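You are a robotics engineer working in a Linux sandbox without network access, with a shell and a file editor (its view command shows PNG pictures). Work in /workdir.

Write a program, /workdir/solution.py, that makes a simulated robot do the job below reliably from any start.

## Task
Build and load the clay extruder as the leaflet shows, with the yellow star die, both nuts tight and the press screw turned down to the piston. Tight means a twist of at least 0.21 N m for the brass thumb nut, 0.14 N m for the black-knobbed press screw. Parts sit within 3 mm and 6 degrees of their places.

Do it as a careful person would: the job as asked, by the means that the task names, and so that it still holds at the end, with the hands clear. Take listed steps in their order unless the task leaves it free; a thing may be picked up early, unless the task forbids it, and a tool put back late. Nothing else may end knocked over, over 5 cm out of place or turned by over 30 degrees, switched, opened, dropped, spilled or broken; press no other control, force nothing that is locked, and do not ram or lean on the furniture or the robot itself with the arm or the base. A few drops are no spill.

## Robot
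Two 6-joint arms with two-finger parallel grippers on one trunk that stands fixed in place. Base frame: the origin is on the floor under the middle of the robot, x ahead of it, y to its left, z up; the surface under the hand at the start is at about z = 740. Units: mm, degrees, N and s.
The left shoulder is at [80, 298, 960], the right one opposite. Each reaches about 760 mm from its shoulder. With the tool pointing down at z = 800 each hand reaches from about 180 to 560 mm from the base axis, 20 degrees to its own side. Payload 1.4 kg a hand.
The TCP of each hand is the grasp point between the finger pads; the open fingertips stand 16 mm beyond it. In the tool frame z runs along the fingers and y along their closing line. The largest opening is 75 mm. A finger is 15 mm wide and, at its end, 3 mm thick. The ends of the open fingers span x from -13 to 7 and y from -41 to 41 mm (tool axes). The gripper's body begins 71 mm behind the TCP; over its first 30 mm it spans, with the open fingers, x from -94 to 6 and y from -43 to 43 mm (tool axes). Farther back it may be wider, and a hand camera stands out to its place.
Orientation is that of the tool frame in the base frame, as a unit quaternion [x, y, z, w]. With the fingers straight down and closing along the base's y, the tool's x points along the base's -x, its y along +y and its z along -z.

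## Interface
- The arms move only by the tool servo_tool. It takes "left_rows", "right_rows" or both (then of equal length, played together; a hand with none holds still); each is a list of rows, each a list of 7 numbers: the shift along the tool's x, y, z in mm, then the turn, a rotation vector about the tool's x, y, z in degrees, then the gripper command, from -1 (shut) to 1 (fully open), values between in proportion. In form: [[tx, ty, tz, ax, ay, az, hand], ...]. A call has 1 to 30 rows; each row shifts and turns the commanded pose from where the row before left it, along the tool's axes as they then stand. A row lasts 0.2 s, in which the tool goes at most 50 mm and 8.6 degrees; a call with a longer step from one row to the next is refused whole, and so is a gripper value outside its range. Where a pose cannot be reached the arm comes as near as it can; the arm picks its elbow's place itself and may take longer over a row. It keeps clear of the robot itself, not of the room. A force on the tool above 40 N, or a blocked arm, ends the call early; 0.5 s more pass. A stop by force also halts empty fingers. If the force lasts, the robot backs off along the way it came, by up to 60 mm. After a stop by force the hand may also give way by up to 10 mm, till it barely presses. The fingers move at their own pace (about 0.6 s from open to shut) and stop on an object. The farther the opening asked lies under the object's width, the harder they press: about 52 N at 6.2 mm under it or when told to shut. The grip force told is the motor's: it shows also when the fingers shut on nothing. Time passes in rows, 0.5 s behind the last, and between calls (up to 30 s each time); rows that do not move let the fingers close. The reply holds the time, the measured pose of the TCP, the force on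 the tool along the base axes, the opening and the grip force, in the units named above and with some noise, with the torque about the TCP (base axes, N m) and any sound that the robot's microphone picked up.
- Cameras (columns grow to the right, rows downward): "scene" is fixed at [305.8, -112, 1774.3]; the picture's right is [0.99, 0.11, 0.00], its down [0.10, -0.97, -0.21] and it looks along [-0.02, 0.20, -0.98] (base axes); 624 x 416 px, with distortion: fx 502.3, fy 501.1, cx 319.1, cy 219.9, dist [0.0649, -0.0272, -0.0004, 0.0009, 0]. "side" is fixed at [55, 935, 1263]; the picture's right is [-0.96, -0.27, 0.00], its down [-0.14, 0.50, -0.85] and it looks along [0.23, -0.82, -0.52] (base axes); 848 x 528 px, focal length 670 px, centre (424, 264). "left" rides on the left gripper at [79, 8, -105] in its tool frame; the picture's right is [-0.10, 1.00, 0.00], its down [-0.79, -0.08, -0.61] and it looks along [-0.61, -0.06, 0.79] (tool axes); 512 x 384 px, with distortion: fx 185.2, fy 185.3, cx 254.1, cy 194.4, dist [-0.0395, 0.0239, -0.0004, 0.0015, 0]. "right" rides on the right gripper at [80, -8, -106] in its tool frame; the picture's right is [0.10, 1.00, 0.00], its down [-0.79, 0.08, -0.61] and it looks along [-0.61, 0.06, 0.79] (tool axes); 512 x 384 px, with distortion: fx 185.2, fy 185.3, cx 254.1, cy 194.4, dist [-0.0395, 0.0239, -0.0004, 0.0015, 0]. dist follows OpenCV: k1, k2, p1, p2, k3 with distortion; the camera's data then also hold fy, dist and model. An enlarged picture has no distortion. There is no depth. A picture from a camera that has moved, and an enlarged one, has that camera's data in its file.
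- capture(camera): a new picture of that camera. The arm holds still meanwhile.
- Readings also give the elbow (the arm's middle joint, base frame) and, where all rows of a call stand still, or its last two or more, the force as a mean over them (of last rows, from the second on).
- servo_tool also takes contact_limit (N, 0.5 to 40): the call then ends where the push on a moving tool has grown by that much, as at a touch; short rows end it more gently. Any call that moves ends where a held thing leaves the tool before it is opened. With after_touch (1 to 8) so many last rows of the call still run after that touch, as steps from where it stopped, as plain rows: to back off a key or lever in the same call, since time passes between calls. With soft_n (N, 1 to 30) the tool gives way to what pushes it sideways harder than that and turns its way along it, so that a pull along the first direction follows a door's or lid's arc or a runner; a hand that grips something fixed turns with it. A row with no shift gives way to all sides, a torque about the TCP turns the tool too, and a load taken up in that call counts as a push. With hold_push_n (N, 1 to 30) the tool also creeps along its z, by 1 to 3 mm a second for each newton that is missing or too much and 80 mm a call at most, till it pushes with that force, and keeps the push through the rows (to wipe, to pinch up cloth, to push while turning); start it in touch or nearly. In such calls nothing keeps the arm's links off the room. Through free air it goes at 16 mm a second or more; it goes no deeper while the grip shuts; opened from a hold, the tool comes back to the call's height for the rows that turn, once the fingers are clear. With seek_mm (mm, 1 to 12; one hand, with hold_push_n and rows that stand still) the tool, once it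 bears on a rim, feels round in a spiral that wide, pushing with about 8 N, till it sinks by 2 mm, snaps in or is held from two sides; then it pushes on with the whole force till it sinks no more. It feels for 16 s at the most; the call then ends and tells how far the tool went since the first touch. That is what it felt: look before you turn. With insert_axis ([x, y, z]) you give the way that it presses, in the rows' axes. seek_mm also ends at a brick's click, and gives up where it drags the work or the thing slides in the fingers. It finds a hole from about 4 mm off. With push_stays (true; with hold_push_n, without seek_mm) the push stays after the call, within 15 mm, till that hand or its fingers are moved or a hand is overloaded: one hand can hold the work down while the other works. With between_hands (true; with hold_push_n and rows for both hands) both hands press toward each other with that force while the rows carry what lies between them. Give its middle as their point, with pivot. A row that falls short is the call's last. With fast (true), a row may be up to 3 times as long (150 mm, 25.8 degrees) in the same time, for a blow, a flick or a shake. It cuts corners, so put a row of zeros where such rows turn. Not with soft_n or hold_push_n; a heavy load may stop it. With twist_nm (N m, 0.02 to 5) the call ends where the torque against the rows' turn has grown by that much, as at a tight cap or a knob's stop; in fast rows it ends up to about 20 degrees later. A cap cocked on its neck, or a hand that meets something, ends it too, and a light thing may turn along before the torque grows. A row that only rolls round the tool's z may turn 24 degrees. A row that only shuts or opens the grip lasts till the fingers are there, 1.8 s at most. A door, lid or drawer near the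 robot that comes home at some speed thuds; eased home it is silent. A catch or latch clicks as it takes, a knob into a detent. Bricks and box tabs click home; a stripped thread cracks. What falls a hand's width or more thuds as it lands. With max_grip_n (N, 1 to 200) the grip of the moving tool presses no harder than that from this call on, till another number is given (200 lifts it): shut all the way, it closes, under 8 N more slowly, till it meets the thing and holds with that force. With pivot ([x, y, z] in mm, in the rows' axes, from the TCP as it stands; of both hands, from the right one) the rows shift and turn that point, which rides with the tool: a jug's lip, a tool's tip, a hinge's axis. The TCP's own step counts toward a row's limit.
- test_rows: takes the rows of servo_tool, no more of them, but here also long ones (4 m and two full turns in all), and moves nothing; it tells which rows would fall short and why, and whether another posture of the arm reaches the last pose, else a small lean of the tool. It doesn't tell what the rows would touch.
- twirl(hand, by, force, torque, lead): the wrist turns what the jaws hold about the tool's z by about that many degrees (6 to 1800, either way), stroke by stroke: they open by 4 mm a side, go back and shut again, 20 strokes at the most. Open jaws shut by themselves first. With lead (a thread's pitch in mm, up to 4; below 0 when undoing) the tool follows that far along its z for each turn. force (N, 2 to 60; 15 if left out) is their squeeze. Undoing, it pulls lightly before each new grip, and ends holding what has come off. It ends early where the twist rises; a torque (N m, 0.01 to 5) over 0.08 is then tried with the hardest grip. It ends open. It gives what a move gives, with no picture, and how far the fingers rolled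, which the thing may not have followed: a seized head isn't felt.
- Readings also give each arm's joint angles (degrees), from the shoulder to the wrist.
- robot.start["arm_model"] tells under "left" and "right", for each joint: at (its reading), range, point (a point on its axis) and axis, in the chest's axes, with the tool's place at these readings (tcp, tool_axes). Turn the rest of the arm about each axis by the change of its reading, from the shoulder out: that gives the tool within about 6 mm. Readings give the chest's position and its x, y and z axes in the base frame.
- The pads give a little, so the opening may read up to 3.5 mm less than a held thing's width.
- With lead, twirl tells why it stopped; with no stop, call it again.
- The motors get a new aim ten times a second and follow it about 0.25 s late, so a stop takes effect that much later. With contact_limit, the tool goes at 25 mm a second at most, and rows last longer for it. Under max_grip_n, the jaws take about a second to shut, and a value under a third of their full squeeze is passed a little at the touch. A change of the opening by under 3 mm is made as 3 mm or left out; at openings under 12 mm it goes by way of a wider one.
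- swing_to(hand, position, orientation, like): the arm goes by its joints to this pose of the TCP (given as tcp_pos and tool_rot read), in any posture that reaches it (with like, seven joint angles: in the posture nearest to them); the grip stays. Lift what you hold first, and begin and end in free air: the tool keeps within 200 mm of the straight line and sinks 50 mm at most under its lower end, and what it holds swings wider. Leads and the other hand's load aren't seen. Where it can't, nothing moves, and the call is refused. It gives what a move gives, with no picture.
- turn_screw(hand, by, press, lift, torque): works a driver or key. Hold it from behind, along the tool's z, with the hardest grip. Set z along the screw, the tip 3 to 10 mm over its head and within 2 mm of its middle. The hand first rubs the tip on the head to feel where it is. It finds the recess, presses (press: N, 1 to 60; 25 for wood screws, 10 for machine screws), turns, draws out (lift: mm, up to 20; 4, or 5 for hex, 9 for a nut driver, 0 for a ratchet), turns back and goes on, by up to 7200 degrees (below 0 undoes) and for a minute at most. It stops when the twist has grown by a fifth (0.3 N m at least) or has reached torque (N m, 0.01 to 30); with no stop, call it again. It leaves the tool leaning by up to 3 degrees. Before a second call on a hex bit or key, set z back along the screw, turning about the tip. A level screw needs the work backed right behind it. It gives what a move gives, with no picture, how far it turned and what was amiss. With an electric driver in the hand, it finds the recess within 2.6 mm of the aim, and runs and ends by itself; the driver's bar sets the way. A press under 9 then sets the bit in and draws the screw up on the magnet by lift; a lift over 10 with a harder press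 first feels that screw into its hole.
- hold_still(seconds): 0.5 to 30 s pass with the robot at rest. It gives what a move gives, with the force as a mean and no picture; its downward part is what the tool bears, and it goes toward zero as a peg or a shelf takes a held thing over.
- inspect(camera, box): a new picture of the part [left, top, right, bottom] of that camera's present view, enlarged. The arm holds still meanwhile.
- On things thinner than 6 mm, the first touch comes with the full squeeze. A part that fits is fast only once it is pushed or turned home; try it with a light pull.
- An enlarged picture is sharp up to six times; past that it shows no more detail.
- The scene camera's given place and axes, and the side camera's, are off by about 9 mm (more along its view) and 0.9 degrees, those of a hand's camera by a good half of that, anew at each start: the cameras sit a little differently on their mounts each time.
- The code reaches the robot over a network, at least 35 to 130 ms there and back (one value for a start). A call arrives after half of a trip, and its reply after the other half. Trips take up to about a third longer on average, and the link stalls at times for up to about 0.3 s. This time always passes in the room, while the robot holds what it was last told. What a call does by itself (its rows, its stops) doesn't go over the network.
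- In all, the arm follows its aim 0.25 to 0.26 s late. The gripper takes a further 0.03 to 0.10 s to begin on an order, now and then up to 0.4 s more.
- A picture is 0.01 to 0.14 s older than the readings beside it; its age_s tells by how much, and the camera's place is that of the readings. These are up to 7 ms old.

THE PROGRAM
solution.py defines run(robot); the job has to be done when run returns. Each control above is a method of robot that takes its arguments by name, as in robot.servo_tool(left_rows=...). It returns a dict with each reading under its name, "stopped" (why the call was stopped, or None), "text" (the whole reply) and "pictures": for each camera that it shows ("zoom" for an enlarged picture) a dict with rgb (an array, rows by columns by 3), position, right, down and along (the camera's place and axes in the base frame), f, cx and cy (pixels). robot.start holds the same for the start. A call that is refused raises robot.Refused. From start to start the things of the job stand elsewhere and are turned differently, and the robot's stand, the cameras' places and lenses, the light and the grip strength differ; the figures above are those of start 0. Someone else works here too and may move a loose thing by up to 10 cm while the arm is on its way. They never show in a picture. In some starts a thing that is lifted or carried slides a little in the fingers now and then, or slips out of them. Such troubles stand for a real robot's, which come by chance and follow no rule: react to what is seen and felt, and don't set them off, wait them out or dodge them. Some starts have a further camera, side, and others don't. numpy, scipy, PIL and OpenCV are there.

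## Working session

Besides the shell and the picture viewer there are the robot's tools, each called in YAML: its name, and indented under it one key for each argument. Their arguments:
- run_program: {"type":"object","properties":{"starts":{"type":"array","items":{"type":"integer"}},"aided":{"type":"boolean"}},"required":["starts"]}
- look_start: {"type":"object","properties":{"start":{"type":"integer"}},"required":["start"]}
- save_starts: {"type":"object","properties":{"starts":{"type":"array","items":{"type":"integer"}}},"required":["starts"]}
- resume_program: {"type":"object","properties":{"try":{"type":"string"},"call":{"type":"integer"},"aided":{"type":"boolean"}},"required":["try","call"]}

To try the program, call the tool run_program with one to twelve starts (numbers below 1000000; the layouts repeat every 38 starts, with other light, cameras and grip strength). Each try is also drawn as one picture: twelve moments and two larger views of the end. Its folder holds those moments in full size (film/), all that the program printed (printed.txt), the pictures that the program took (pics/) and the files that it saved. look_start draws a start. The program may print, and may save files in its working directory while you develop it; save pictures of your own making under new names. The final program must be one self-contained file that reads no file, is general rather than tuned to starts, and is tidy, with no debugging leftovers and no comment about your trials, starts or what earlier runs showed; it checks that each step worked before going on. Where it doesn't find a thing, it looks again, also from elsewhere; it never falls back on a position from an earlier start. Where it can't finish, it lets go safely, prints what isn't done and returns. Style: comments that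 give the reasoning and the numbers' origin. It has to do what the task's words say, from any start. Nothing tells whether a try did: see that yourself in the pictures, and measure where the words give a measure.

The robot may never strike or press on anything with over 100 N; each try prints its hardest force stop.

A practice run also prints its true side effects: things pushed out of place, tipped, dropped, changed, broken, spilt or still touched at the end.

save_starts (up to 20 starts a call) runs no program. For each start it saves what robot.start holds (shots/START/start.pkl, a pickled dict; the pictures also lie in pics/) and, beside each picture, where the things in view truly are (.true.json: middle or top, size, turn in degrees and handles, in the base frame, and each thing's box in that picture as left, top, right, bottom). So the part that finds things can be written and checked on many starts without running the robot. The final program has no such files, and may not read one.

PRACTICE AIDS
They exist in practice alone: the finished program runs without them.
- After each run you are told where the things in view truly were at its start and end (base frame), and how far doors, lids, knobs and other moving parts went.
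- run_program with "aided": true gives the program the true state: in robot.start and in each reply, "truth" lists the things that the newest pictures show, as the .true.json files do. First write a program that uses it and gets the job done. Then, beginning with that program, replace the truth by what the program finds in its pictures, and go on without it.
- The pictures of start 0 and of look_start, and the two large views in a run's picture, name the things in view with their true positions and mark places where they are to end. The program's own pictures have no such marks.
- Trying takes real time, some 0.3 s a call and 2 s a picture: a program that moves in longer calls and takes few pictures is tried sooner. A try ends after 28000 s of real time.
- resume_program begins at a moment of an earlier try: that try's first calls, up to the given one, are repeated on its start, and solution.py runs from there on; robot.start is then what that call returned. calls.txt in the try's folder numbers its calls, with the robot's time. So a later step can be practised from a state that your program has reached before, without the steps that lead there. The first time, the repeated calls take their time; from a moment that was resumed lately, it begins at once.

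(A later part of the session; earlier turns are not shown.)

```bash
cd /workdir; cat src/80_job.py | sed -n 420,860p; cat src/90_run.py
```

```text
    def grip_cost(self, kind, place, things, limit):
        """The cost of the easiest grip on a part at that place, or the limit."""
        legs = [best_leg(site, site, limit) for site in self.resting_sites(kind, place, things)]
        return min([leg.cost for leg in legs if leg], default=limit)

    def shoves(self, part):
        """The free level shifts of a part, best first: to where a grip is easy, or else toward open space."""
        things, skin, rated = self.things(part), apply(shift(z=3) @ part.place, part.shape.skin), []
        for yaw in range(0, 360, 30):
            for length in range(10, 91, 10):
                move = length * Rz(yaw)[:3, 0]
                if clearance(np.c_[skin + move, np.zeros(len(skin))], things) < 0:
                    break
                if length % 30 == 0:
                    place = settled(part.kind, shift(*move) @ part.place, self.stand)
                    x, y, _ = apply(place, part.kind.centre)
                    worth = min(np.hypot(x, y), 180) / 10 - abs(x + 100) / 20
                    rated.append((worth - self.grip_cost(part.kind, place, things, 40), move))
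        return best(rated, 20)

    def plan_push(self, part):
        """The arm and the poses of the shut fingers that push a part through its middle, or None."""
        skin, centre = apply(part.place, part.shape.skin), apply(part.place, part.kind.centre)
        low, lift = skin[:, 2].min(), self.lift_for(part.kind, part.place)
        for move in self.shoves(part):
            way, plans = move / norm(move), []
            rear = centre + way * ((skin - centre) @ way).min()
            for arm, z in product(self.arms, (low + 7, min(centre[2] + 3, low + 18))):
                spots = np.linspace(rear - 14 * way, rear + move - 5 * way, int(norm(move) / 15) + 2)
                sites = [Site(arm, Poke, shift(*spot[:2], z), lift * (n in (0, len(spots) - 1)),
                              self.things(part if n else None), play=0) for n, spot in enumerate(spots)]
                if push := best_push(sites):
                    plans.append((-push[0], (arm, push[1])))
            if plans:
                say('PUSH', part.kind.name, centre, move, max(p[0] for p in plans))
                return best(plans, 1)[0]

    def push(self, part):
        """Pushes a part that no grip reaches a little way off, and finds it again."""
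        if not (plan := self.plan_push(part)):
            self.loose.remove(part)     # perhaps it was seen wrongly
            raise Setback(f"no hand gets at the {part.kind.name}")
        (arm, tools), lift = plan, self.lift_for(part.kind, part.place)
        self.only(arm)
        arm.grip(0, max_grip_n=15)
        self.travel(arm, arm.joints(shift(z=lift) @ tools[0]))
        self.loose.remove(part)
        arm.failures.append(tools[0])
        self.slide(arm, shift(z=20) @ tools[0])
        arm.settle(shift(z=20) @ tools[0], (2, 2, 3))
        self.slide(arm, tools[0], 10)
        for tool in (*tools[1:], tools[-2]):
            arm.go(arm.joints(tool), pace=5)
        self.lift(arm, lift)
        self.survey(part.kind)

    def hemmed_in(self, part):
        """Whether the stack will have grown in the way of every easy grip when the part is due."""
        things = [*self.fixtures, *self.clutter, self.stand, *self.stack_before(LAST_STEP[part.kind])]
        return norm((part.middle - self.stand.middle)[:2]) < 220 and self.grip_cost(part.kind, part.place, things, 14) == 14

    def clear_ahead(self, step):
        """Moves the parts of later steps away from the stand while they can still be reached."""
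        for part in [part for part in self.loose if part.kind is not step.kind]:
            while self.cleared.count(part.kind) < 4 and self.hemmed_in(part):
                self.cleared.append(part.kind)
                if way := self.next_leg(part, LAST_STEP[part.kind], aside=True):
                    self.take(*way)

    def fetch(self, step):
        """Gets a part into a grip that serves at its seat, laying it down on the way if need be."""
        self.clear_ahead(step)
        for _ in range(7):
            parts = [part for part in self.loose if part.kind is step.kind]
            if not parts:
                raise Setback(f"the {step.kind.name} is not to be seen")
            part = min(parts, key=lambda part: norm(part.place[:3, 3] - step.spot[:3, 3]))
            if not (way := self.next_leg(part, step)):
                self.push(part)
            elif self.take(*way):
                return
        raise Setback(f"the {step.kind.name} does not come into a good grip")

    def move_stand(self, place):
        for part in self.built[1:]:
            part.place = place @ inv(self.stand.place) @ part.place
        self.stand.place = place

    def find_stand(self, arm, region, elsewhere=True):
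        """Measures the stand, if possible from where the hand is, and returns the pictures with one of the region.

        From some sides little of the stand shows, so the parts that fit its rods closely are
        first fitted along with it.
        """
        held = [Thing(arm.held.shape, arm.tool @ arm.held.place)] if arm.held else []
        sight = arm.look([*self.things(), *held], None, region)
        rigid = [self.stand, *(part for part in self.built[1:] if part.kind in (HOLDER, SPACER, YOKE))]
        rough = Sight(sight.views, sight.camera, sight.doubt, [h for h in sight.hiders if h not in rigid])
        found = rough.find(Group(*rigid), self.stand.place, spread(1, 1, .2, .05, .05, .5))
        if found.score < .55:
            pushed = rough.find(Group(*rigid), self.stand.place, spread(6, 6, .2, .05, .05, 4), wide=True)
            found = pushed if pushed.score > found.score + .08 else found
        say('  stand', found.score, found.count, untwist(found.pose))
        if found.score < .4 or found.count < 60:
            back = arm.q
            if not (elsewhere and self.view_from(arm, (-150, 0, 330), STAND.corners)):
                raise Setback("the stand is not where it was")
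            sight = self.find_stand(arm, region, elsewhere=False)
            self.travel(arm, back)
            return sight
        sight.doubt = carried(found.cov, inv(sight.camera) @ found.pose)
        self.move_stand(found.pose)
        if len(rigid) > 1:
            self.move_stand(sight.find(STAND, found.pose, spread(.5, .5, .1, .02, .02, .3), self.stand).pose)
        return sight

    def find_seat(self, arm, step):
        """Where the held part has to go."""
        near = Thing(Shape(Box(35, 75, step.entry - 20, step.entry)), self.stand.place)
        sight = self.find_stand(arm, near.surround(0))
        seat = self.stand.place @ step.spot
        for part in self.built[1:]:
            if part.kind is step.into:
                found = sight.find(part.shape, part.place, spread(.7, .7, .15, .1, .1, .4), part)
                seat[:3, 3] += seat[:3, :2] @ (inv(seat) @ found.pose)[:2, 3]
        say('  seat', untwist(self.stand.place), 'off', (inv(self.stand.place @ step.spot) @ seat)[:2, 3])
        return seat

    def aim(self, arm, planned, place):
        """The tool pose near the planned one that brings the held part to the place."""
        part = arm.held
        would = inv(place) @ planned @ part.place
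        alike = 360 / len(part.kind.turns)
        yaw = heading(would) if part.kind.round else round(heading(would) / alike) * alike
        return place @ Rz(yaw) @ inv(part.place)

    def feel_in(self, arm, mouth, depth, reach=2.5):
        """Slides the held part to and fro over the mouth, pressing lightly; tells whether it sank in.

        The sweeps run along the arm's reach, each a little further to one side. The hand's height
        is known to 2 mm only, so over a shallow seat it first touches the rim to learn it.
        """
        part, axes = arm.held, arm.axes_at(mouth)

        def foot():
            return (inv(axes) @ arm.tool @ part.place)[:3, 3]

        def press(spot, force, rows):
            tool = self.aim(arm, self.leg.end, pose(mouth[:3, :3], apply(axes, spot)))
            arm.bear(tool, axes[:3, :3] @ force, part.place[:3, 3], rows)
            say('  press', np.array(spot), np.array(force), 'foot', foot(), 'turn', untwist(tool @ inv(arm.tool))[3:], np.array(arm.reply['ft_force']))
            if norm(foot()[:2]) > (8.5 if part.kind in (SPACER, NUT) else 13):
                raise Setback(f"the {part.kind.name} slid off its seat")
            return foot()[2]

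        if depth < SHALLOW:
            sunk = max(press((-RIM, 0, -5), (0, 0, 0), 5), -1.5) - .55 * depth
        else:
            sunk = -3
            if foot()[2] < sunk or press((0, 0, -6.5), (0, 0, 0), 5) < sunk:
                return True
        drag, way = (.6, 1) if depth < SHALLOW else (.3, -np.sign(foot()[0]))
        for sweep, side in enumerate(np.array((0, 1, 1, -1, -1, 2, 2, -2, -2, 0)) * reach / 3):
            end = reach * min(1 + sweep / 4, 1.6)
            for push in range(4):
                x, y, _ = foot()
                if press((way * end, 1.6 * side - .6 * y, -1), (way * drag, 0, -2.5), 3 if push else 5) < sunk:
                    return True
                if way * foot()[0] > .5 * end or drag == 3:
                    break
                drag = min(drag + (.15 if way * (foot()[0] - x) > 2.5 else .5), 3)     # once sliding, it runs on
            drag, way = .65 * drag + .25, -way
        return False

    def lower(self, arm, seat, goal, force):
        """Lets the held part down to a height over its seat, and there draws it toward the middle."""
        part, pull = arm.held, np.zeros(2)

        def foot():
            return (inv(seat) @ arm.tool @ part.place)[:3, 3]

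        for _ in range(14):
            before = foot()[2]
            to = max(goal, before - 16)
            push = seat[:3, :3] @ (*pull, -force * (to == goal))
            arm.bear(self.aim(arm, self.leg.end, seat @ shift(z=to)), push, part.place[:3, 3],
                     int(abs(before - to) / 4) + 2)
            say('  lower', to, pull, foot(), np.array(arm.reply['ft_force']))
            if foot()[2] > to + (6 if to > goal else 2.6):
                if not self.feel_in(arm, seat @ shift(z=max(foot()[2], goal + 5.6)), 6, 1.5):
                    if foot()[2] < goal + 5:    # perhaps it has only slid in the fingers; a look will tell
                        return
                    break
            elif to == goal:
                if norm(foot()[:2]) < 1 or norm(pull) > 1:
                    return
                pull -= .7 * foot()[:2] / norm(foot()[:2])
        raise Setback(f"the {part.kind.name} jams")

    def catch_thread(self, arm, seat):
        """Turns the held part a little, since it would tip off if let go before. A light pull tests it."""
        part = arm.held
        axis = seat @ shift(z=(inv(seat) @ arm.tool @ part.place)[2, 3])
        tools = [axis @ Rz(-yaw) @ inv(axis) @ self.aim(arm, self.leg.end, axis) for yaw in range(0, 26, 5)]
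        arm.bear(tools[0], (0, 0, -2.5), part.place[:3, 3], 4)
        say('  centred', (inv(seat) @ arm.tool @ part.place)[:3, 3])
        arm.follow([arm.joints(tool) for tool in tools[1:]], pace=10, push=2)
        low = arm.tool[2, 3]
        arm.bear(shift(z=8.5) @ tools[-1], (0, 0, 0), PADS, 4)
        say('  pull', (inv(seat) @ axis)[:3, 3], (inv(seat) @ arm.tool @ part.place)[:3, 3], arm.tool[2, 3] - low)
        if arm.tool[2, 3] > low + 3:
            raise Setback(f"the {part.kind.name} does not catch its thread")
        arm.bear(tools[-1], (0, 0, 0), PADS, 3)

    def insert(self, step):
        arm = self.leg.arm
        part, top = arm.held, max(ROD_TOP + 12, step.release + 25)
        seat, depth = self.stand.place @ step.spot, step.entry - step.release
        release = (inv(seat) @ self.leg.end @ inv(part.kind.grips[self.leg.grip]))[2, 3]

        def at(z):
            return self.aim(arm, self.leg.end, seat @ shift(z=z))

        extra = next((dz for dz in (14, 7) if strain(arm.rough_joints(at(top + dz))) < 8), 0)
        self.travel(arm, arm.joints(at(top + extra)))
        self.check_hand(arm)
        seat = self.find_seat(arm, step)
        if top > step.entry + 20:
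            arm.settle(at(top), (2.5, 1.5, 5), part.place)
            self.slide(arm, at(step.entry + 12))
            self.check_hand(arm)
            seat = self.find_seat(arm, step)
        aside = arm.axes_at(seat)[:3, 0] * -RIM * (depth < SHALLOW)
        arm.settle(shift(*aside) @ at(step.entry + 6), (2.5, .7, 4), part.place)
        entered = self.feel_in(arm, seat @ shift(z=step.entry), depth)
        if entered and step.entry > ROD_NECK > step.release:
            entered = self.feel_in(arm, seat @ shift(z=ROD_NECK), 6, 1.5)
        if part.kind.pitch:
            self.catch_thread(arm, seat)
        elif entered or depth < SHALLOW:    # in a shallow seat it can't fall, and a look will tell
            self.lower(arm, self.stand.place @ step.spot, release, 1.5 * (release < step.seat + 3))
        else:
            raise Setback(f"the {part.kind.name} does not go in")
        tool = arm.tool
        self.leave(arm)
        self.slide(arm, shift(z=25) @ tool)
        self.confirm(arm, part, step)
        self.slide(arm, shift(z=max(25, top - release - 10)) @ tool, 35)

    def confirm(self, arm, part, step):
        """Counts the part as built in, if a picture shows it at its seat."""
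        seat = step.spot @ shift(z=step.release if part.kind.pitch else step.seat)
        left = inv(self.stand.place @ seat) @ part.place
        part.place = self.stand.place @ seat @ shift(*left[:2, 3]) @ Rz(heading(left))
        sight = self.find_stand(arm, part.surround(12))
        found = sight.find(part.shape, part.place, spread(1.5, 1.5, 1.5, 2, 2, 1 + part.kind.spin), part, wide=True)
        if found.count > 20 and found.score < .4:
            askew = sight.find(part.shape, part.place, spread(4, 4, 3, 15, 15, 1 + part.kind.spin), part, wide=True)
            found = askew if askew.score > found.score + .1 else found
        off = inv(self.stand.place @ seat) @ found.pose
        say('placed', part.kind.name, arm.width, found.score, found.count, untwist(off))
        part.place = found.pose
        if found.count > 20:        # the barrel may hide the slug
            if found.score < .25:
                self.loose.remove(part)
                raise Setback(f"the {part.kind.name} did not stay at its seat")
            slack = 2.5 if part.kind.pitch or part.kind is SLUG else 1
            turned = not part.kind.round and min(abs(heading(off @ T)) for T in part.kind.turns) > 4
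            if turned or norm(off[:2, 3]) > 2.8 * slack or abs(off[2, 3]) > 2 * slack or lean(off) > 2.5 * slack:
                raise Setback(f"the {part.kind.name} does not sit right")
        self.loose.remove(part)
        self.built.append(part)
        part.place = self.stand.place @ seat @ Rz(heading(off) if part.kind.round else 0)

    def landed(self, step):
        """Whether a part that left the fingers early has slid into its seat by itself."""
        seat = Part(step.kind, self.stand.place @ step.spot @ shift(z=step.seat))
        near = [part for part in self.loose if part.kind is step.kind and norm(part.middle - seat.middle) < 5]
        if near and not step.kind.pitch and self.view_from(self.arms[0], (-150, 0, 300), seat.surround(40)):
            with suppress(Setback):
                self.confirm(self.arms[0], near[0], step)
                return True
        return False

    def plan_strokes(self, part):
        """The arm and the grip that best turn the part, and the headings of one stroke."""
        kind, plans = part.kind, []
        for arm in self.arms:
            site = Site(arm, kind, shift(*part.place[:3, 3]) @ shift(z=-6), 25, self.things(part),
                        play=12, slant=42, steepest=100)
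            if stroke := best_stroke(site, np.flatnonzero(kind.widths == kind.width), STROKE // 15):
                plans.append((stroke[0] + 2 * (arm is not self.leg.arm), arm, *stroke[1:]))
        if not plans:
            raise Setback(f"no hand can turn the {kind.name}")
        cost, arm, grip, first = min(plans, key=lambda plan: plan[0])
        say('STROKES', arm.name, cost, untwist(kind.grips[grip] @ DOWN), first)
        return arm, kind.grips[grip], np.linspace(first, first - STROKE, 17)

    def thread(self, step):
        """Turns the part down stroke by stroke till it meets its seat, and tightens it."""
        part, kind = self.built[-1], step.kind
        arm, grip, headings = self.plan_strokes(part)

        def tool(yaw):
            return shift(*part.place[:3, 3]) @ Rz(yaw) @ grip

        def height():
            """Finds the part anew, since each stroke may push the loose stand a little."""
            found = self.look_at(arm, part).find(part.shape, part.place, spread(1.5, 1.5, 1.5, .3, .3, kind.spin),
                                                 part, wide=True)
            say('STROKE seen', found.score, untwist(inv(self.stand.place @ step.spot) @ found.pose))
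            if found.score < .3:
                if self.doubts(part.middle):    # missed twice: it has come off
                    self.built.pop()
                self.doubted.append(part.middle)
                raise Setback(f"the {kind.name} is not on its thread")
            part.place = shift(*found.pose[:3, 3]) @ Rz(heading(found.pose))
            return part.place[2, 3] - self.stand.place[2, 3] - step.seat

        self.only(arm)
        arm.opening = kind.width + 14
        self.travel(arm, arm.joints(tool(headings[0]) @ shift(z=-42)))
        height()
        arm.settle(tool(headings[0]) @ shift(z=-25), (3, 2, 5), tries=2)
        arm.go(arm.joints(tool(headings[0])), pace=12)
        arm.settle(tool(headings[0]), (2, 2, 2.5), tries=2)
        stalled = False
        for _ in range(int(2 * 360 / STROKE * (step.release - step.seat) / kind.pitch)):
            above = height()
            if stalled and above < 1.8:
                break
            arm.grip(0, max_grip_n=kind.turning_grip)
            path = [arm.joints(tool(yaw)) for yaw in headings]
            try:
                arm.follow(path[1:], pace=14, push=1.5 * (above > step.release - step.seat - 3), twist_nm=.15)
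                stalled = False
            except Setback as e:
                say('   stop', e)
                stalled = True
            say('    end', (arm.tool @ inv(grip) - part.place)[:3, 3], heading(arm.tool @ inv(grip)) - headings[0], arm.width, np.array(arm.reply['ft_force']), np.array(arm.reply['ft_torque']))
            arm.grip(kind.width + 14)
            done = int(np.argmin([norm(q - arm.q) for q in path]))
            arm.follow(path[:max(done, 1)][::-1], pace=14)
        else:
            raise Setback(f"the {kind.name} does not come down")
        checkpoint(self, 'threaded')
        self.tighten(arm, part, [tool(yaw) for yaw in np.arange(headings[2], headings[-1], -1)])
        arm.go(arm.joints(arm.tool @ shift(z=-42)), pace=12)

    def tighten(self, arm, part, tools):
        """Turns on in small steps, with the hardest grip, until the twist is enough."""
        arm.go(arm.joints(tools[0]), pace=10)
        arm.settle(tools[0], (2, 2, 2.5), tries=2)
        arm.grip(0, max_grip_n=200)
        for before, tool in zip(tools, tools[1:]):
            q = arm.joints(tool)
            step = 10 * (q - arm.joints(before))
            arm.send([arm.lead(q, step)])
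            torque = arm.twist_on(apply(part.place, part.kind.head), step)[5]
            say('   tight', torque, heading(arm.tool @ inv(tools[0])), arm.width, np.array(arm.reply['ft_force']), np.array(arm.reply['ft_torque']))
            if torque > part.kind.tight:
                break
        self.let_go(arm)
        if torque < part.kind.tight:
            raise Setback(f"the {part.kind.name} does not get tight")

    def back_off(self, arm):
        """Takes the hand straight up, till it and its load are above what stands near."""
        points = [apply(arm.tool, (0, 0, FINGER_Z[-1]))]
        if arm.held:
            points += list(apply(arm.tool @ arm.held.place, arm.held.shape.corners))
        tops = [apply(t.place, t.shape.corners)[:, 2].max() for t in (*self.loose, *self.built)
                if norm(t.middle[:2] - points[0][:2]) < t.shape.reach + 50]
        rise = max(tops, default=30) + 12 - np.min(points, 0)[2]
        if rise > 3:
            self.lift(arm, rise)

    def recover(self, keep):
        """Frees both hands after a setback. A part that is still held is kept, or else put back."""
        for arm in self.arms:
            if arm.held and not arm.grips(arm.held.kind.widths[self.leg.grip]):
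                arm.held = None
            if not arm.held and arm.opening == 0:
                self.let_go(arm)
            try:
                self.back_off(arm)
            except Stuck:
                if not arm.held:
                    raise
                self.leave(arm)
                self.back_off(arm)
            if arm.held and not keep:
                self.set_down(arm, self.leg.start)

    def carry_out(self, number, step):
        """Does one of the leaflet's steps, and starts it over after each setback."""
        for attempt in range(10):
            try:
                self.aimed_at = None
                if attempt:
                    self.recover(keep=attempt % 2 and self.inserting)
                due, holding = len(self.built) <= number, any(arm.held for arm in self.arms)
                if not holding and (attempt or self.anything_moved()):
                    self.survey(step.kind if due else None)
                if due and not self.landed(step):
                    if not holding:
                        self.inserting = False
                        self.fetch(step)
                    self.inserting = True
                    self.insert(step)
                    self.aimed_at = None
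                if step.kind.pitch:
                    self.thread(step)
                return True
            except Setback as trouble:
                print(f"Setback with the {step.kind.name}: {trouble}.")
                say('SETBACK', trouble)
                if self.aimed_at is not None:
                    self.leg.arm.failures.append(self.aimed_at)
        return False

    def prepare(self):
        self.find_bench()
        self.survey()
        for arm in self.arms[::-1]:
            self.calibrate(arm)
        self.fixtures[1].place = arm.model.shoulder @ inv(SHOULDERS[arm.name])
        checkpoint(self, 'prepared')

    def finish(self):
        """Puts down what is still held and takes both hands clear."""
        for _ in range(3):
            try:
                self.recover(keep=False)
                for arm in self.arms:
                    self.park(arm)
                return
            except Setback as trouble:
                print(f"Setback while clearing the hands: {trouble}.")


def run(robot):
    job, done = Job(robot), 0
    try:
        job.prepare()
        while done < len(STEPS) and job.carry_out(done + 1, STEPS[done]):
            done += 1
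    except Setback as trouble:
        print(f"Could not begin: {trouble}.")
    job.finish()
    if done < len(STEPS):
        print("Not done:", ", ".join(step.kind.name for step in STEPS[done:]))
```

```bash
cd /workdir; cat src/00_head.py src/40_arm.py src/45_hand.py
```

```text
"""Builds and loads the clay extruder in the leaflet's order.

The scene camera finds the parts roughly. Each hand camera is calibrated on the
stand and its board, and then measures each part before it is gripped, in the
fingers and at its seat, by fitting the part's edges to enlarged pictures.

Lengths are in mm, angles in degrees. Poses are 4 x 4 matrices in the stand's
frame unless said otherwise: its origin lies on the board under the middle of
the stand, z points up and y along the line of the two rods.
"""
from collections import namedtuple
from contextlib import suppress
from functools import cached_property, lru_cache
from itertools import product

import cv2
import numpy as np
from scipy.spatial.transform import Rotation


# ------------------------------------------------------------------- the arms

# The links' lengths and the joints' ranges are those of robot.start["arm_model"].
SHOULDERS = {"left": shift(60, 300, 960), "right": shift(60, -300, 960)}
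UPPER, FORE, WRIST, HAND = 264, (245, 0, 60), 74, (-44, 0, -166.3)
LOWEST = np.array([-140, -88, -66, -178, -88, -118.])   # the elbow is straight at -76
HIGHEST = np.array([140, 118, 85, -2, 88, 118.])
DOWN = Ry(180)
PADS = (0, 0, 10)       # the middle of the finger pads, in the tool's frame


def links(q):
    """The frames of the six joints and of the tool, from the shoulder's frame."""
    frames = [Rz(q[0])]
    for step in (shift(20) @ Ry(q[1]), shift(z=UPPER) @ Ry(q[2]), shift(*FORE) @ Ry(q[3]),
                 shift(z=-WRIST) @ Rx(q[4]), Rz(q[5]), shift(*HAND) @ DOWN):
        frames.append(frames[-1] @ step)
    return np.array(frames)


def joint_axes(frames):
    return frames[np.arange(6), :3, [2, 1, 1, 1, 0, 2]]


def jacobian_at(frames, T):
    """The twist of T, in its own axes, for a degree of each joint."""
    axes = joint_axes(frames)
    sweep = np.radians(np.cross(axes, T[:3, 3] - frames[:6, :3, 3]))
    return np.c_[sweep @ T[:3, :3], axes @ T[:3, :3]].T


def joints_for(T):
    """The joint angles for a tool pose or a stack of them; not a number beyond reach."""
    axes = T[..., :3, :3] @ DOWN[:3, :3]
    wrist = T[..., :3, 3] - axes @ HAND
    swing = np.arctan2(wrist[..., 1], wrist[..., 0])
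    c, s = np.cos(swing)[..., None], np.sin(swing)[..., None]
    out, side = c * axes[..., 0, :] + s * axes[..., 1, :], c * axes[..., 1, :] - s * axes[..., 0, :]
    pitch = np.arctan2(out[..., 2], axes[..., 2, 2])
    x = norm(wrist[..., :2]) - 20 + WRIST * np.sin(pitch)
    z = wrist[..., 2] + WRIST * np.cos(pitch)
    fore = norm(FORE)
    cosine = (x * x + z * z - UPPER ** 2 - fore ** 2) / (2 * UPPER * fore)
    bend = np.arccos(np.where(abs(cosine) < 1, cosine, np.nan))
    shoulder = np.arctan2(x, z) - np.arctan2(fore * np.sin(bend), UPPER + fore * cosine)
    elbow = bend - np.arctan2(FORE[0], FORE[2])
    return np.degrees(np.stack([swing, shoulder, elbow, pitch - shoulder - elbow,
                                -np.arcsin(np.clip(side[..., 2], -1, 1)),
                                np.arctan2(side[..., 0], side[..., 1])], -1))


def room(q):
    """How far the joints are from the nearest end of their ranges; negative beyond reach."""
    return np.nan_to_num(np.minimum(q - LOWEST, HIGHEST - q).min(-1), nan=-99)


def weight_torques(frames):
    """The torques (N m) of the links' weight, from rough masses (kg) of an arm of this size."""
    at, axes = frames[:, :3, 3], joint_axes(frames)
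    masses = np.array([1.3, 1, .45, .4, .35, .6])
    places = np.array([(at[1] + at[2]) / 2, (at[2] + at[3]) / 2, at[3], at[4],
                       *apply(frames[6], [(-44, 0, -130), (-35, 0, -75)])])
    borne = np.array([2, 3, 3, 4, 5, 6]) > np.arange(6)[:, None]
    moments = (borne * masses) @ places - (borne @ masses)[:, None] * at[:6]
    return (np.cross(moments, [0, 0, -9.81e-3]) * axes).sum(1)


class Calibration:
    """Where an arm truly is for given readings.

    Five groups of six numbers explain the difference to about 0.3 mm: the joints'
    zero errors, their sag per N m of weight, their flex per degree that they trail
    the command, and twists of the shoulder and of the camera on its mount.
    """
    USUAL = np.r_[np.zeros(6), 0, .04, 0, .3, .7, 0, .35, .06, .04, .06, .22, .15, np.zeros(12)]
    SIGMA = np.r_[np.full(6, 2.5), .01, .03, .03, .25, .4, .1, .12, .05, .05, .08, .1, .1,
                  15, 15, 15, 1.2, 1.2, 1.2, 6, 6, 8, .6, .6, .6]
    REST = spread(.35, .08)     # what the model leaves unexplained at the camera

    def __init__(self, shoulder, mount):
        self.given_shoulder, self.given_mount = shoulder, mount
        self.values, self.cov = self.USUAL.copy(), np.diag(self.SIGMA ** 2)
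        self.records = []
        self.update()

    def update(self):
        self.zero, self.sag, self.flex, at_shoulder, at_mount = self.values.reshape(5, 6)
        self.shoulder = self.given_shoulder @ twist(at_shoulder)
        self.mount = self.given_mount @ twist(at_mount)

    def error(self, q, trail):
        return self.zero + self.sag * weight_torques(links(q)) + self.flex * trail

    def frames(self, q, trail):
        return self.shoulder @ links(q + self.error(q, trail))

    def camera(self, q, trail):
        """The camera's pose, and its twist for a unit of each value."""
        frames = self.frames(q, trail)
        camera = frames[6] @ self.mount
        joints = jacobian_at(frames, camera)
        return camera, np.hstack([joints, joints * weight_torques(links(q)), joints * trail,
                                  adjoint(inv(camera) @ self.shoulder), np.eye(6)])

    def learn(self, q, trail, camera, information):
        """Adds a measured camera pose and solves again, distrusting those that disagree."""
        information = information @ np.linalg.inv(np.eye(6) + self.REST @ information)
        self.records.append((q, trail, camera, information))
        for attempt in range(3):
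            total = np.diag(self.SIGMA ** -2.)
            pull = total @ (self.USUAL - self.values)
            for q, trail, camera, information in self.records:
                model, slopes = self.camera(q, trail)
                miss = untwist(inv(model) @ camera)
                weight = 1 / (1 + (miss @ information @ miss) / 30) if attempt else 1
                total += weight * slopes.T @ information @ slopes
                pull += weight * slopes.T @ information @ miss
            self.cov = np.linalg.inv(total)
            self.values = self.values + self.cov @ pull
            self.update()


class Arm:
    """One arm, steered by its joint readings so that the true tool gets where it should."""

    # How far (degrees) friction leaves each joint behind its command, as measured in free air.
    FRICTION = np.array([.2, .65, .45, .5, .45, .45])
    STIFFNESS = np.array([80, 80, 80, 10, 10, 10])      # N m a radian, measured under a known weight

    def __init__(self, robot, name):
        self.robot, self.name = robot, name
        self.read(robot.start)
        self.command, self.opening, self.held = self.q.copy(), 75., None
        read_tool = SHOULDERS[name] @ links(self.q)[6]
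        mount = inv(read_tool) @ camera_place(robot.start["pictures"][name])
        self.model = Calibration(SHOULDERS[name], mount)
        self.lag = np.array([-self.FRICTION, self.FRICTION])    # after a move down, and up
        self.failures = []      # tool poses at which something went wrong

    def read(self, reply):
        """Blends the joint and tool readings, which are rounded in different ways."""
        self.reply = {key[len(self.name) + 1:]: v for key, v in reply.items() if key.startswith(self.name)}
        j, side = self.reply["joint angles"], 1 if self.name == "left" else -1
        q = np.array([-side * j[0], j[1], j[3] - 90, j[4] - 90, side * (j[5] - 90), side * j[6]])
        frames = SHOULDERS[self.name] @ links(q)
        tool = pose(Rotation.from_quat(self.reply["tool_rot"]).as_matrix(), self.reply["tcp_pos"])
        noise = np.repeat([.1, .06], 3)
        slopes = jacobian_at(frames, frames[6]) / noise[:, None]
        miss = untwist(inv(frames[6]) @ tool) / noise
        self.q = q + np.linalg.solve(slopes.T @ slopes + np.eye(6) / .04 ** 2, slopes.T @ miss)

    @property
    def width(self):
        return self.reply["grip_width"]

    def grips(self, width):
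        """Whether the shut fingers hold something that wide. The pads give by up to
        3.5 mm, and a fingertip may bear on the hub of a nut or knob."""
        return -3.5 < self.width - width < 5

    @property
    def trail(self):
        return self.q - self.command

    @property
    def tool(self):
        return self.model.frames(self.q, self.trail)[6]

    def rough_joints(self, T):
        return joints_for(inv(self.model.shoulder) @ T) - self.model.zero

    def joints(self, T):
        """The readings at which the true tool is at T."""
        q = self.rough_joints(T)
        if room(q) < -3:
            raise Setback("a pose is out of reach")
        return q + self.model.zero - self.model.error(q, self.trail)

    def send(self, commands, **options):
        """Plays one row for each set of joint commands."""
        grip = float(np.clip(self.opening / 37.5 - 1, -1, 1))
        for first in range(0, len(commands), 30):
            batch = commands[first:first + 30]
            tools = [links(q)[6] for q in (self.command, *batch)]
            rows = [[*map(float, untwist(inv(a) @ b)), grip] for a, b in zip(tools, tools[1:])]
            try:
                reply = self.robot.servo_tool(**{self.name + "_rows": rows}, **options)
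            except self.robot.Refused as refusal:
                raise Setback(f"a move was refused: {refusal}") from None
            self.read(reply)
            self.command = np.array(batch[-1])
            if reply["stopped"]:
                self.command, self.lag = self.q.copy(), self.lag - self.lag.mean(0)
                raise Setback(f"the {self.name} arm was stopped: {reply['stopped']}")

    def bend(self, q, force, at):
        """How far the command must lead for a force at a point given in the tool's frame."""
        frames = self.model.shoulder @ links(q)
        slopes = jacobian_at(frames, pose(at=apply(frames[6], at)))[:3]
        return np.degrees(np.degrees(slopes.T @ force) / 1000 / self.STIFFNESS)

    def lead(self, q, step):
        """The command that ends a step of the joints at q, against friction and the load.

        Every move comes with a tremor of some tenths of a degree. A joint that is to
        stay is commanded to the middle of its friction band, where that can't shift it.
        """
        share = np.clip(step / .3, -1, 1) * np.where(abs(step) > 1, 1, .85)
        command = q + self.lag.mean(0) + share * (self.lag[1] - self.lag[0]) / 2
        if self.held:
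            command += self.bend(q, (0, 0, self.held.kind.weight), self.held.middle)
        return command

    def follow(self, waypoints, pace=35, push=0, **options):
        """Goes through the waypoints (readings) at a pace in mm a row, eased in and out."""
        steps = np.diff([self.q, *waypoints], axis=0)
        path = [self.command] + [self.lead(q, step) + self.bend(q, (0, 0, -push), PADS)
                                 for q, step in zip(waypoints, steps)]
        fine = np.vstack([np.linspace(a, b, int(abs(b - a).max() / 2) + 1, endpoint=False)
                          for a, b in zip(path, path[1:])] + [path[-1]])
        tools = [links(q)[6] for q in fine]
        moves = np.array([untwist(inv(a) @ b) for a, b in zip(tools, tools[1:])])
        effort = np.maximum(norm(moves[:, :3]) / pace, norm(moves[:, 3:]) / np.clip(pace / 2, 3, 7))
        done = np.r_[0, np.cumsum(effort + 1e-9)]
        n = int(np.ceil(done[-1] + min(2, 2 * done[-1])))
        speed = np.minimum(np.minimum(np.arange(n), np.arange(n)[::-1]) + 1, 3)
        at = np.cumsum(speed) / speed.sum() * done[-1]
        self.send(np.transpose([np.interp(at, done, column) for column in fine.T]), **options)

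    def go(self, goal, pace=35):
        """One move through free air, from which the joints' present friction is learnt."""
        step = goal - self.q
        self.follow([goal], pace)
        short, far = np.clip(goal - self.q, -1, 1), abs(step) > 1
        self.lag += short * np.where(far, np.where([step < 0, step > 0], .55, .15), .25)
        band = np.clip((self.lag[1] - self.lag[0]) / 2, .4 * self.FRICTION, 2 * self.FRICTION)
        self.lag = np.clip(self.lag.mean(0), -2, 2) + [-band, band]
        say('   BLOCKED goal', goal, 'q', self.q, 'command', self.command, 'lag', self.lag.ravel()) if norm((links(goal) - links(self.q))[6, :3, 3]) > 16 else 0
        if norm((links(goal) - links(self.q))[6, :3, 3]) > 16:
            raise Setback(f"something is in the {self.name} hand's way")

    def axes_at(self, T):
        """Level axes at T, with x along the arm's reach, in which direction it is least exact."""
        way = (T - self.model.shoulder)[:2, 3]
        return shift(*T[:3, 3]) @ Rz(np.degrees(np.arctan2(way[1], way[0])))

    def settle(self, T, within, point=np.eye(4), tries=6):
        """Corrects until the point (a pose in the tool's frame) is where T puts it: within
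        so much along the reach, across it and in height, and turned by less than a degree."""
        scale = 1 / np.r_[within, 1.5, 1.5, 1]
        for attempt in range(tries + 1):
            here = self.axes_at(self.tool @ point)
            miss = untwist(inv(here) @ T @ inv(self.tool) @ here) * scale
            if norm(miss) < 1 or attempt == tries:
                break
            goal = self.joints(T)
            if norm(miss / scale) < 6:
                slopes = jacobian_at(self.model.frames(self.q, self.trail), here)
                goal = self.q + fewest_steps(slopes * scale[:, None], miss)
            self.go(goal, pace=12)
        say('    settled', attempt, miss / scale)
        return norm(miss) < 1

    def bear(self, T, force, at, rows=3):
        """Moves in touch with something: to T, pushing with the force at a point of the tool's frame."""
        goal = self.joints(T)
        command = self.lead(goal, goal - self.q) + self.bend(goal, force, at)
        self.send(np.linspace(self.command, command, rows + 1)[1:])

    def twist_on(self, point, step):
        """The clockwise torque (N m) that the hand puts on an upright axis through the point.

        The joints are springs, so their lag tells it more finely than the force reading.
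        """
        slopes = jacobian_at(self.model.frames(self.q, self.trail), pose(at=point))
        slopes[:3] = np.degrees(slopes[:3]) / 1000
        lag = np.radians(self.lead(self.q, step) - self.command)
        compliance = slopes.T / self.STIFFNESS[:, None] / np.radians(.3)
        prior = np.diag(np.array([3, 3, 3, .08, .08, 2]) ** -2.)
        return np.linalg.solve(compliance.T @ compliance + prior, compliance.T @ lag / np.radians(.3))

    def relax(self):
        """Takes away what push is left, so that the hand stays put when it lets go."""
        self.send(np.linspace(self.command, self.q + self.lag.mean(0), 3)[1:])

    def grip(self, opening, **options):
        self.opening = opening
        self.send([self.command], **options)

    def look(self, hiders, *regions):
        """Pictures of the regions: each some points, or None for the whole view."""
        camera, slopes = self.model.camera(self.q, self.trail)
        doubt = 3 * (slopes @ self.model.cov @ slopes.T + self.model.REST)
        views = [zoom(self.robot, self.name, r if r is None else apply(inv(camera), r)) for r in regions]
        return Sight(views, camera, doubt, [*hiders, Thing(finger_shape(round(self.width)), self.tool)])


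def fewest_steps(slopes, miss):
    """Joint steps that remove most of a miss. Each joint that moves stops a little
    off (the sigmas below, in degrees), so only those worth that risk take part."""
    risk = norm(slopes.T * np.array([.08, .2, .25, .2, .12, .15])[:, None]) ** 2
    best, least = np.zeros(6), np.inf
    for subset in range(1, 64):
        used = np.array([subset >> j & 1 for j in range(6)], bool)
        A = slopes[:, used]
        step = np.linalg.solve(A.T @ A + np.diag(risk[used]), A.T @ miss)
        cost = norm(miss - A @ step) ** 2 + risk[used] @ (1 + step ** 2)
        if cost < least and abs(step).min() > .06:
            best, least = np.zeros(6), cost
            best[used] = step
    return best


class Setback(Exception):
    """A step did not go as planned; the job looks again and tries anew."""



class Stuck(Setback):
    """The hand or its load does not come free."""

# ------------------------------------------------------------ the hand's bulk

# A finger is a wedge, measured in pictures (tool axes): at each z, its back edge's x and its thickness.
FINGER_Z = (-67, -60, -52, -48, -38, -20, 1, 15.7)
FINGER_BACK = (-97, -97, -97, -80, -60, -40, -20, -6.5)
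FINGER_THICK = (25, 25, 22, 21, 17.5, 11, 7, 3)
FINGER_FRONT = 6.3


@lru_cache
def finger_shape(width):
    """Both fingers as stacks of boxes, a little too large, for what they hide."""
    boxes = []
    for z0, z1 in ((-60, -40), (-40, -20), (-20, -2), (-2, 8), (8, 17.5)):
        back, thick = np.interp(z0, FINGER_Z, FINGER_BACK) - 1, np.interp(z0, FINGER_Z, FINGER_THICK) + 2
        front = FINGER_FRONT + 1.5
        boxes += [Box((front - back) / 2, thick / 2, z0, z1, (front + back) / 2, y * (width + thick - 2) / 2)
                  for y in (-1, 1)]
    return Shape(*boxes)


def ball_grid(xs, ys, zs, radius):
    points = np.array(np.meshgrid(xs, ys, zs)).reshape(3, -1).T
    return np.c_[points, np.full(len(points), radius)]


@lru_cache
def hand_balls(width):
    """The hand as balls (x, y, z, radius) in the tool's frame; the fingers' are mere points."""
    balls = []
    for z in np.linspace(FINGER_Z[0], FINGER_Z[-1], 21):
        back, thick = np.interp(z, FINGER_Z, FINGER_BACK), np.interp(z, FINGER_Z, FINGER_THICK)
        xs = np.linspace(back, FINGER_FRONT, int((FINGER_FRONT - back) / 6) + 2)
        for side in (-1, 1):
            balls.append(ball_grid(xs, side * (width / 2 + thick), z, 0))
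            balls.append(ball_grid(xs[[0, -1]], side * (width / 2 + thick * np.array([0, .33, .67])), z, 0))
            balls.append(ball_grid(xs[1:-1:2], side * width / 2, z, 0))
    balls += [ball_grid(np.linspace(-87, 1, 10), np.linspace(-35, 35, 8), (-68, -78), 8),   # body
              ball_grid(-44, 0, np.linspace(-95, -185, 7), 31),                             # motor
              ball_grid(-80, (-12, 12), (-90, -105), 14),                                   # its plug
              ball_grid(np.linspace(-10, 75, 10), (-4, 4), -121, 8),                        # stalk
              ball_grid(88, (-8, 8), -116, 28)]                                             # camera
    return np.vstack(balls)


def arm_balls(frames, width):
    """The hand, the wrist's motors and the forearm as balls, for the arm's true frames."""
    hand = hand_balls(round(width))
    wrist = [apply(frames[4], (68, 0, 0)), *np.linspace(frames[2, :3, 3], frames[3, :3, 3], 5),
             frames[4, :3, 3]]
    return np.vstack([np.c_[apply(frames[6], hand[:, :3]), hand[:, 3]], np.c_[wrist, np.full(7, 45)]])


def clearance(balls, things, enough=30):
    """The least gap between the balls and the things, counted up to enough."""
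    points, radii = balls[:, :3], balls[:, 3]
    least = enough
    for thing in things:
        corners = apply(thing.place, thing.shape.corners)
        outside = np.maximum(corners.min(0) - points, points - corners.max(0))
        near = np.maximum(np.maximum(outside[:, 0], outside[:, 1]), outside[:, 2]) - radii < least
        if near.any():
            least = min(least, (thing.distance(points[near]) - radii[near]).min())
    return least
```

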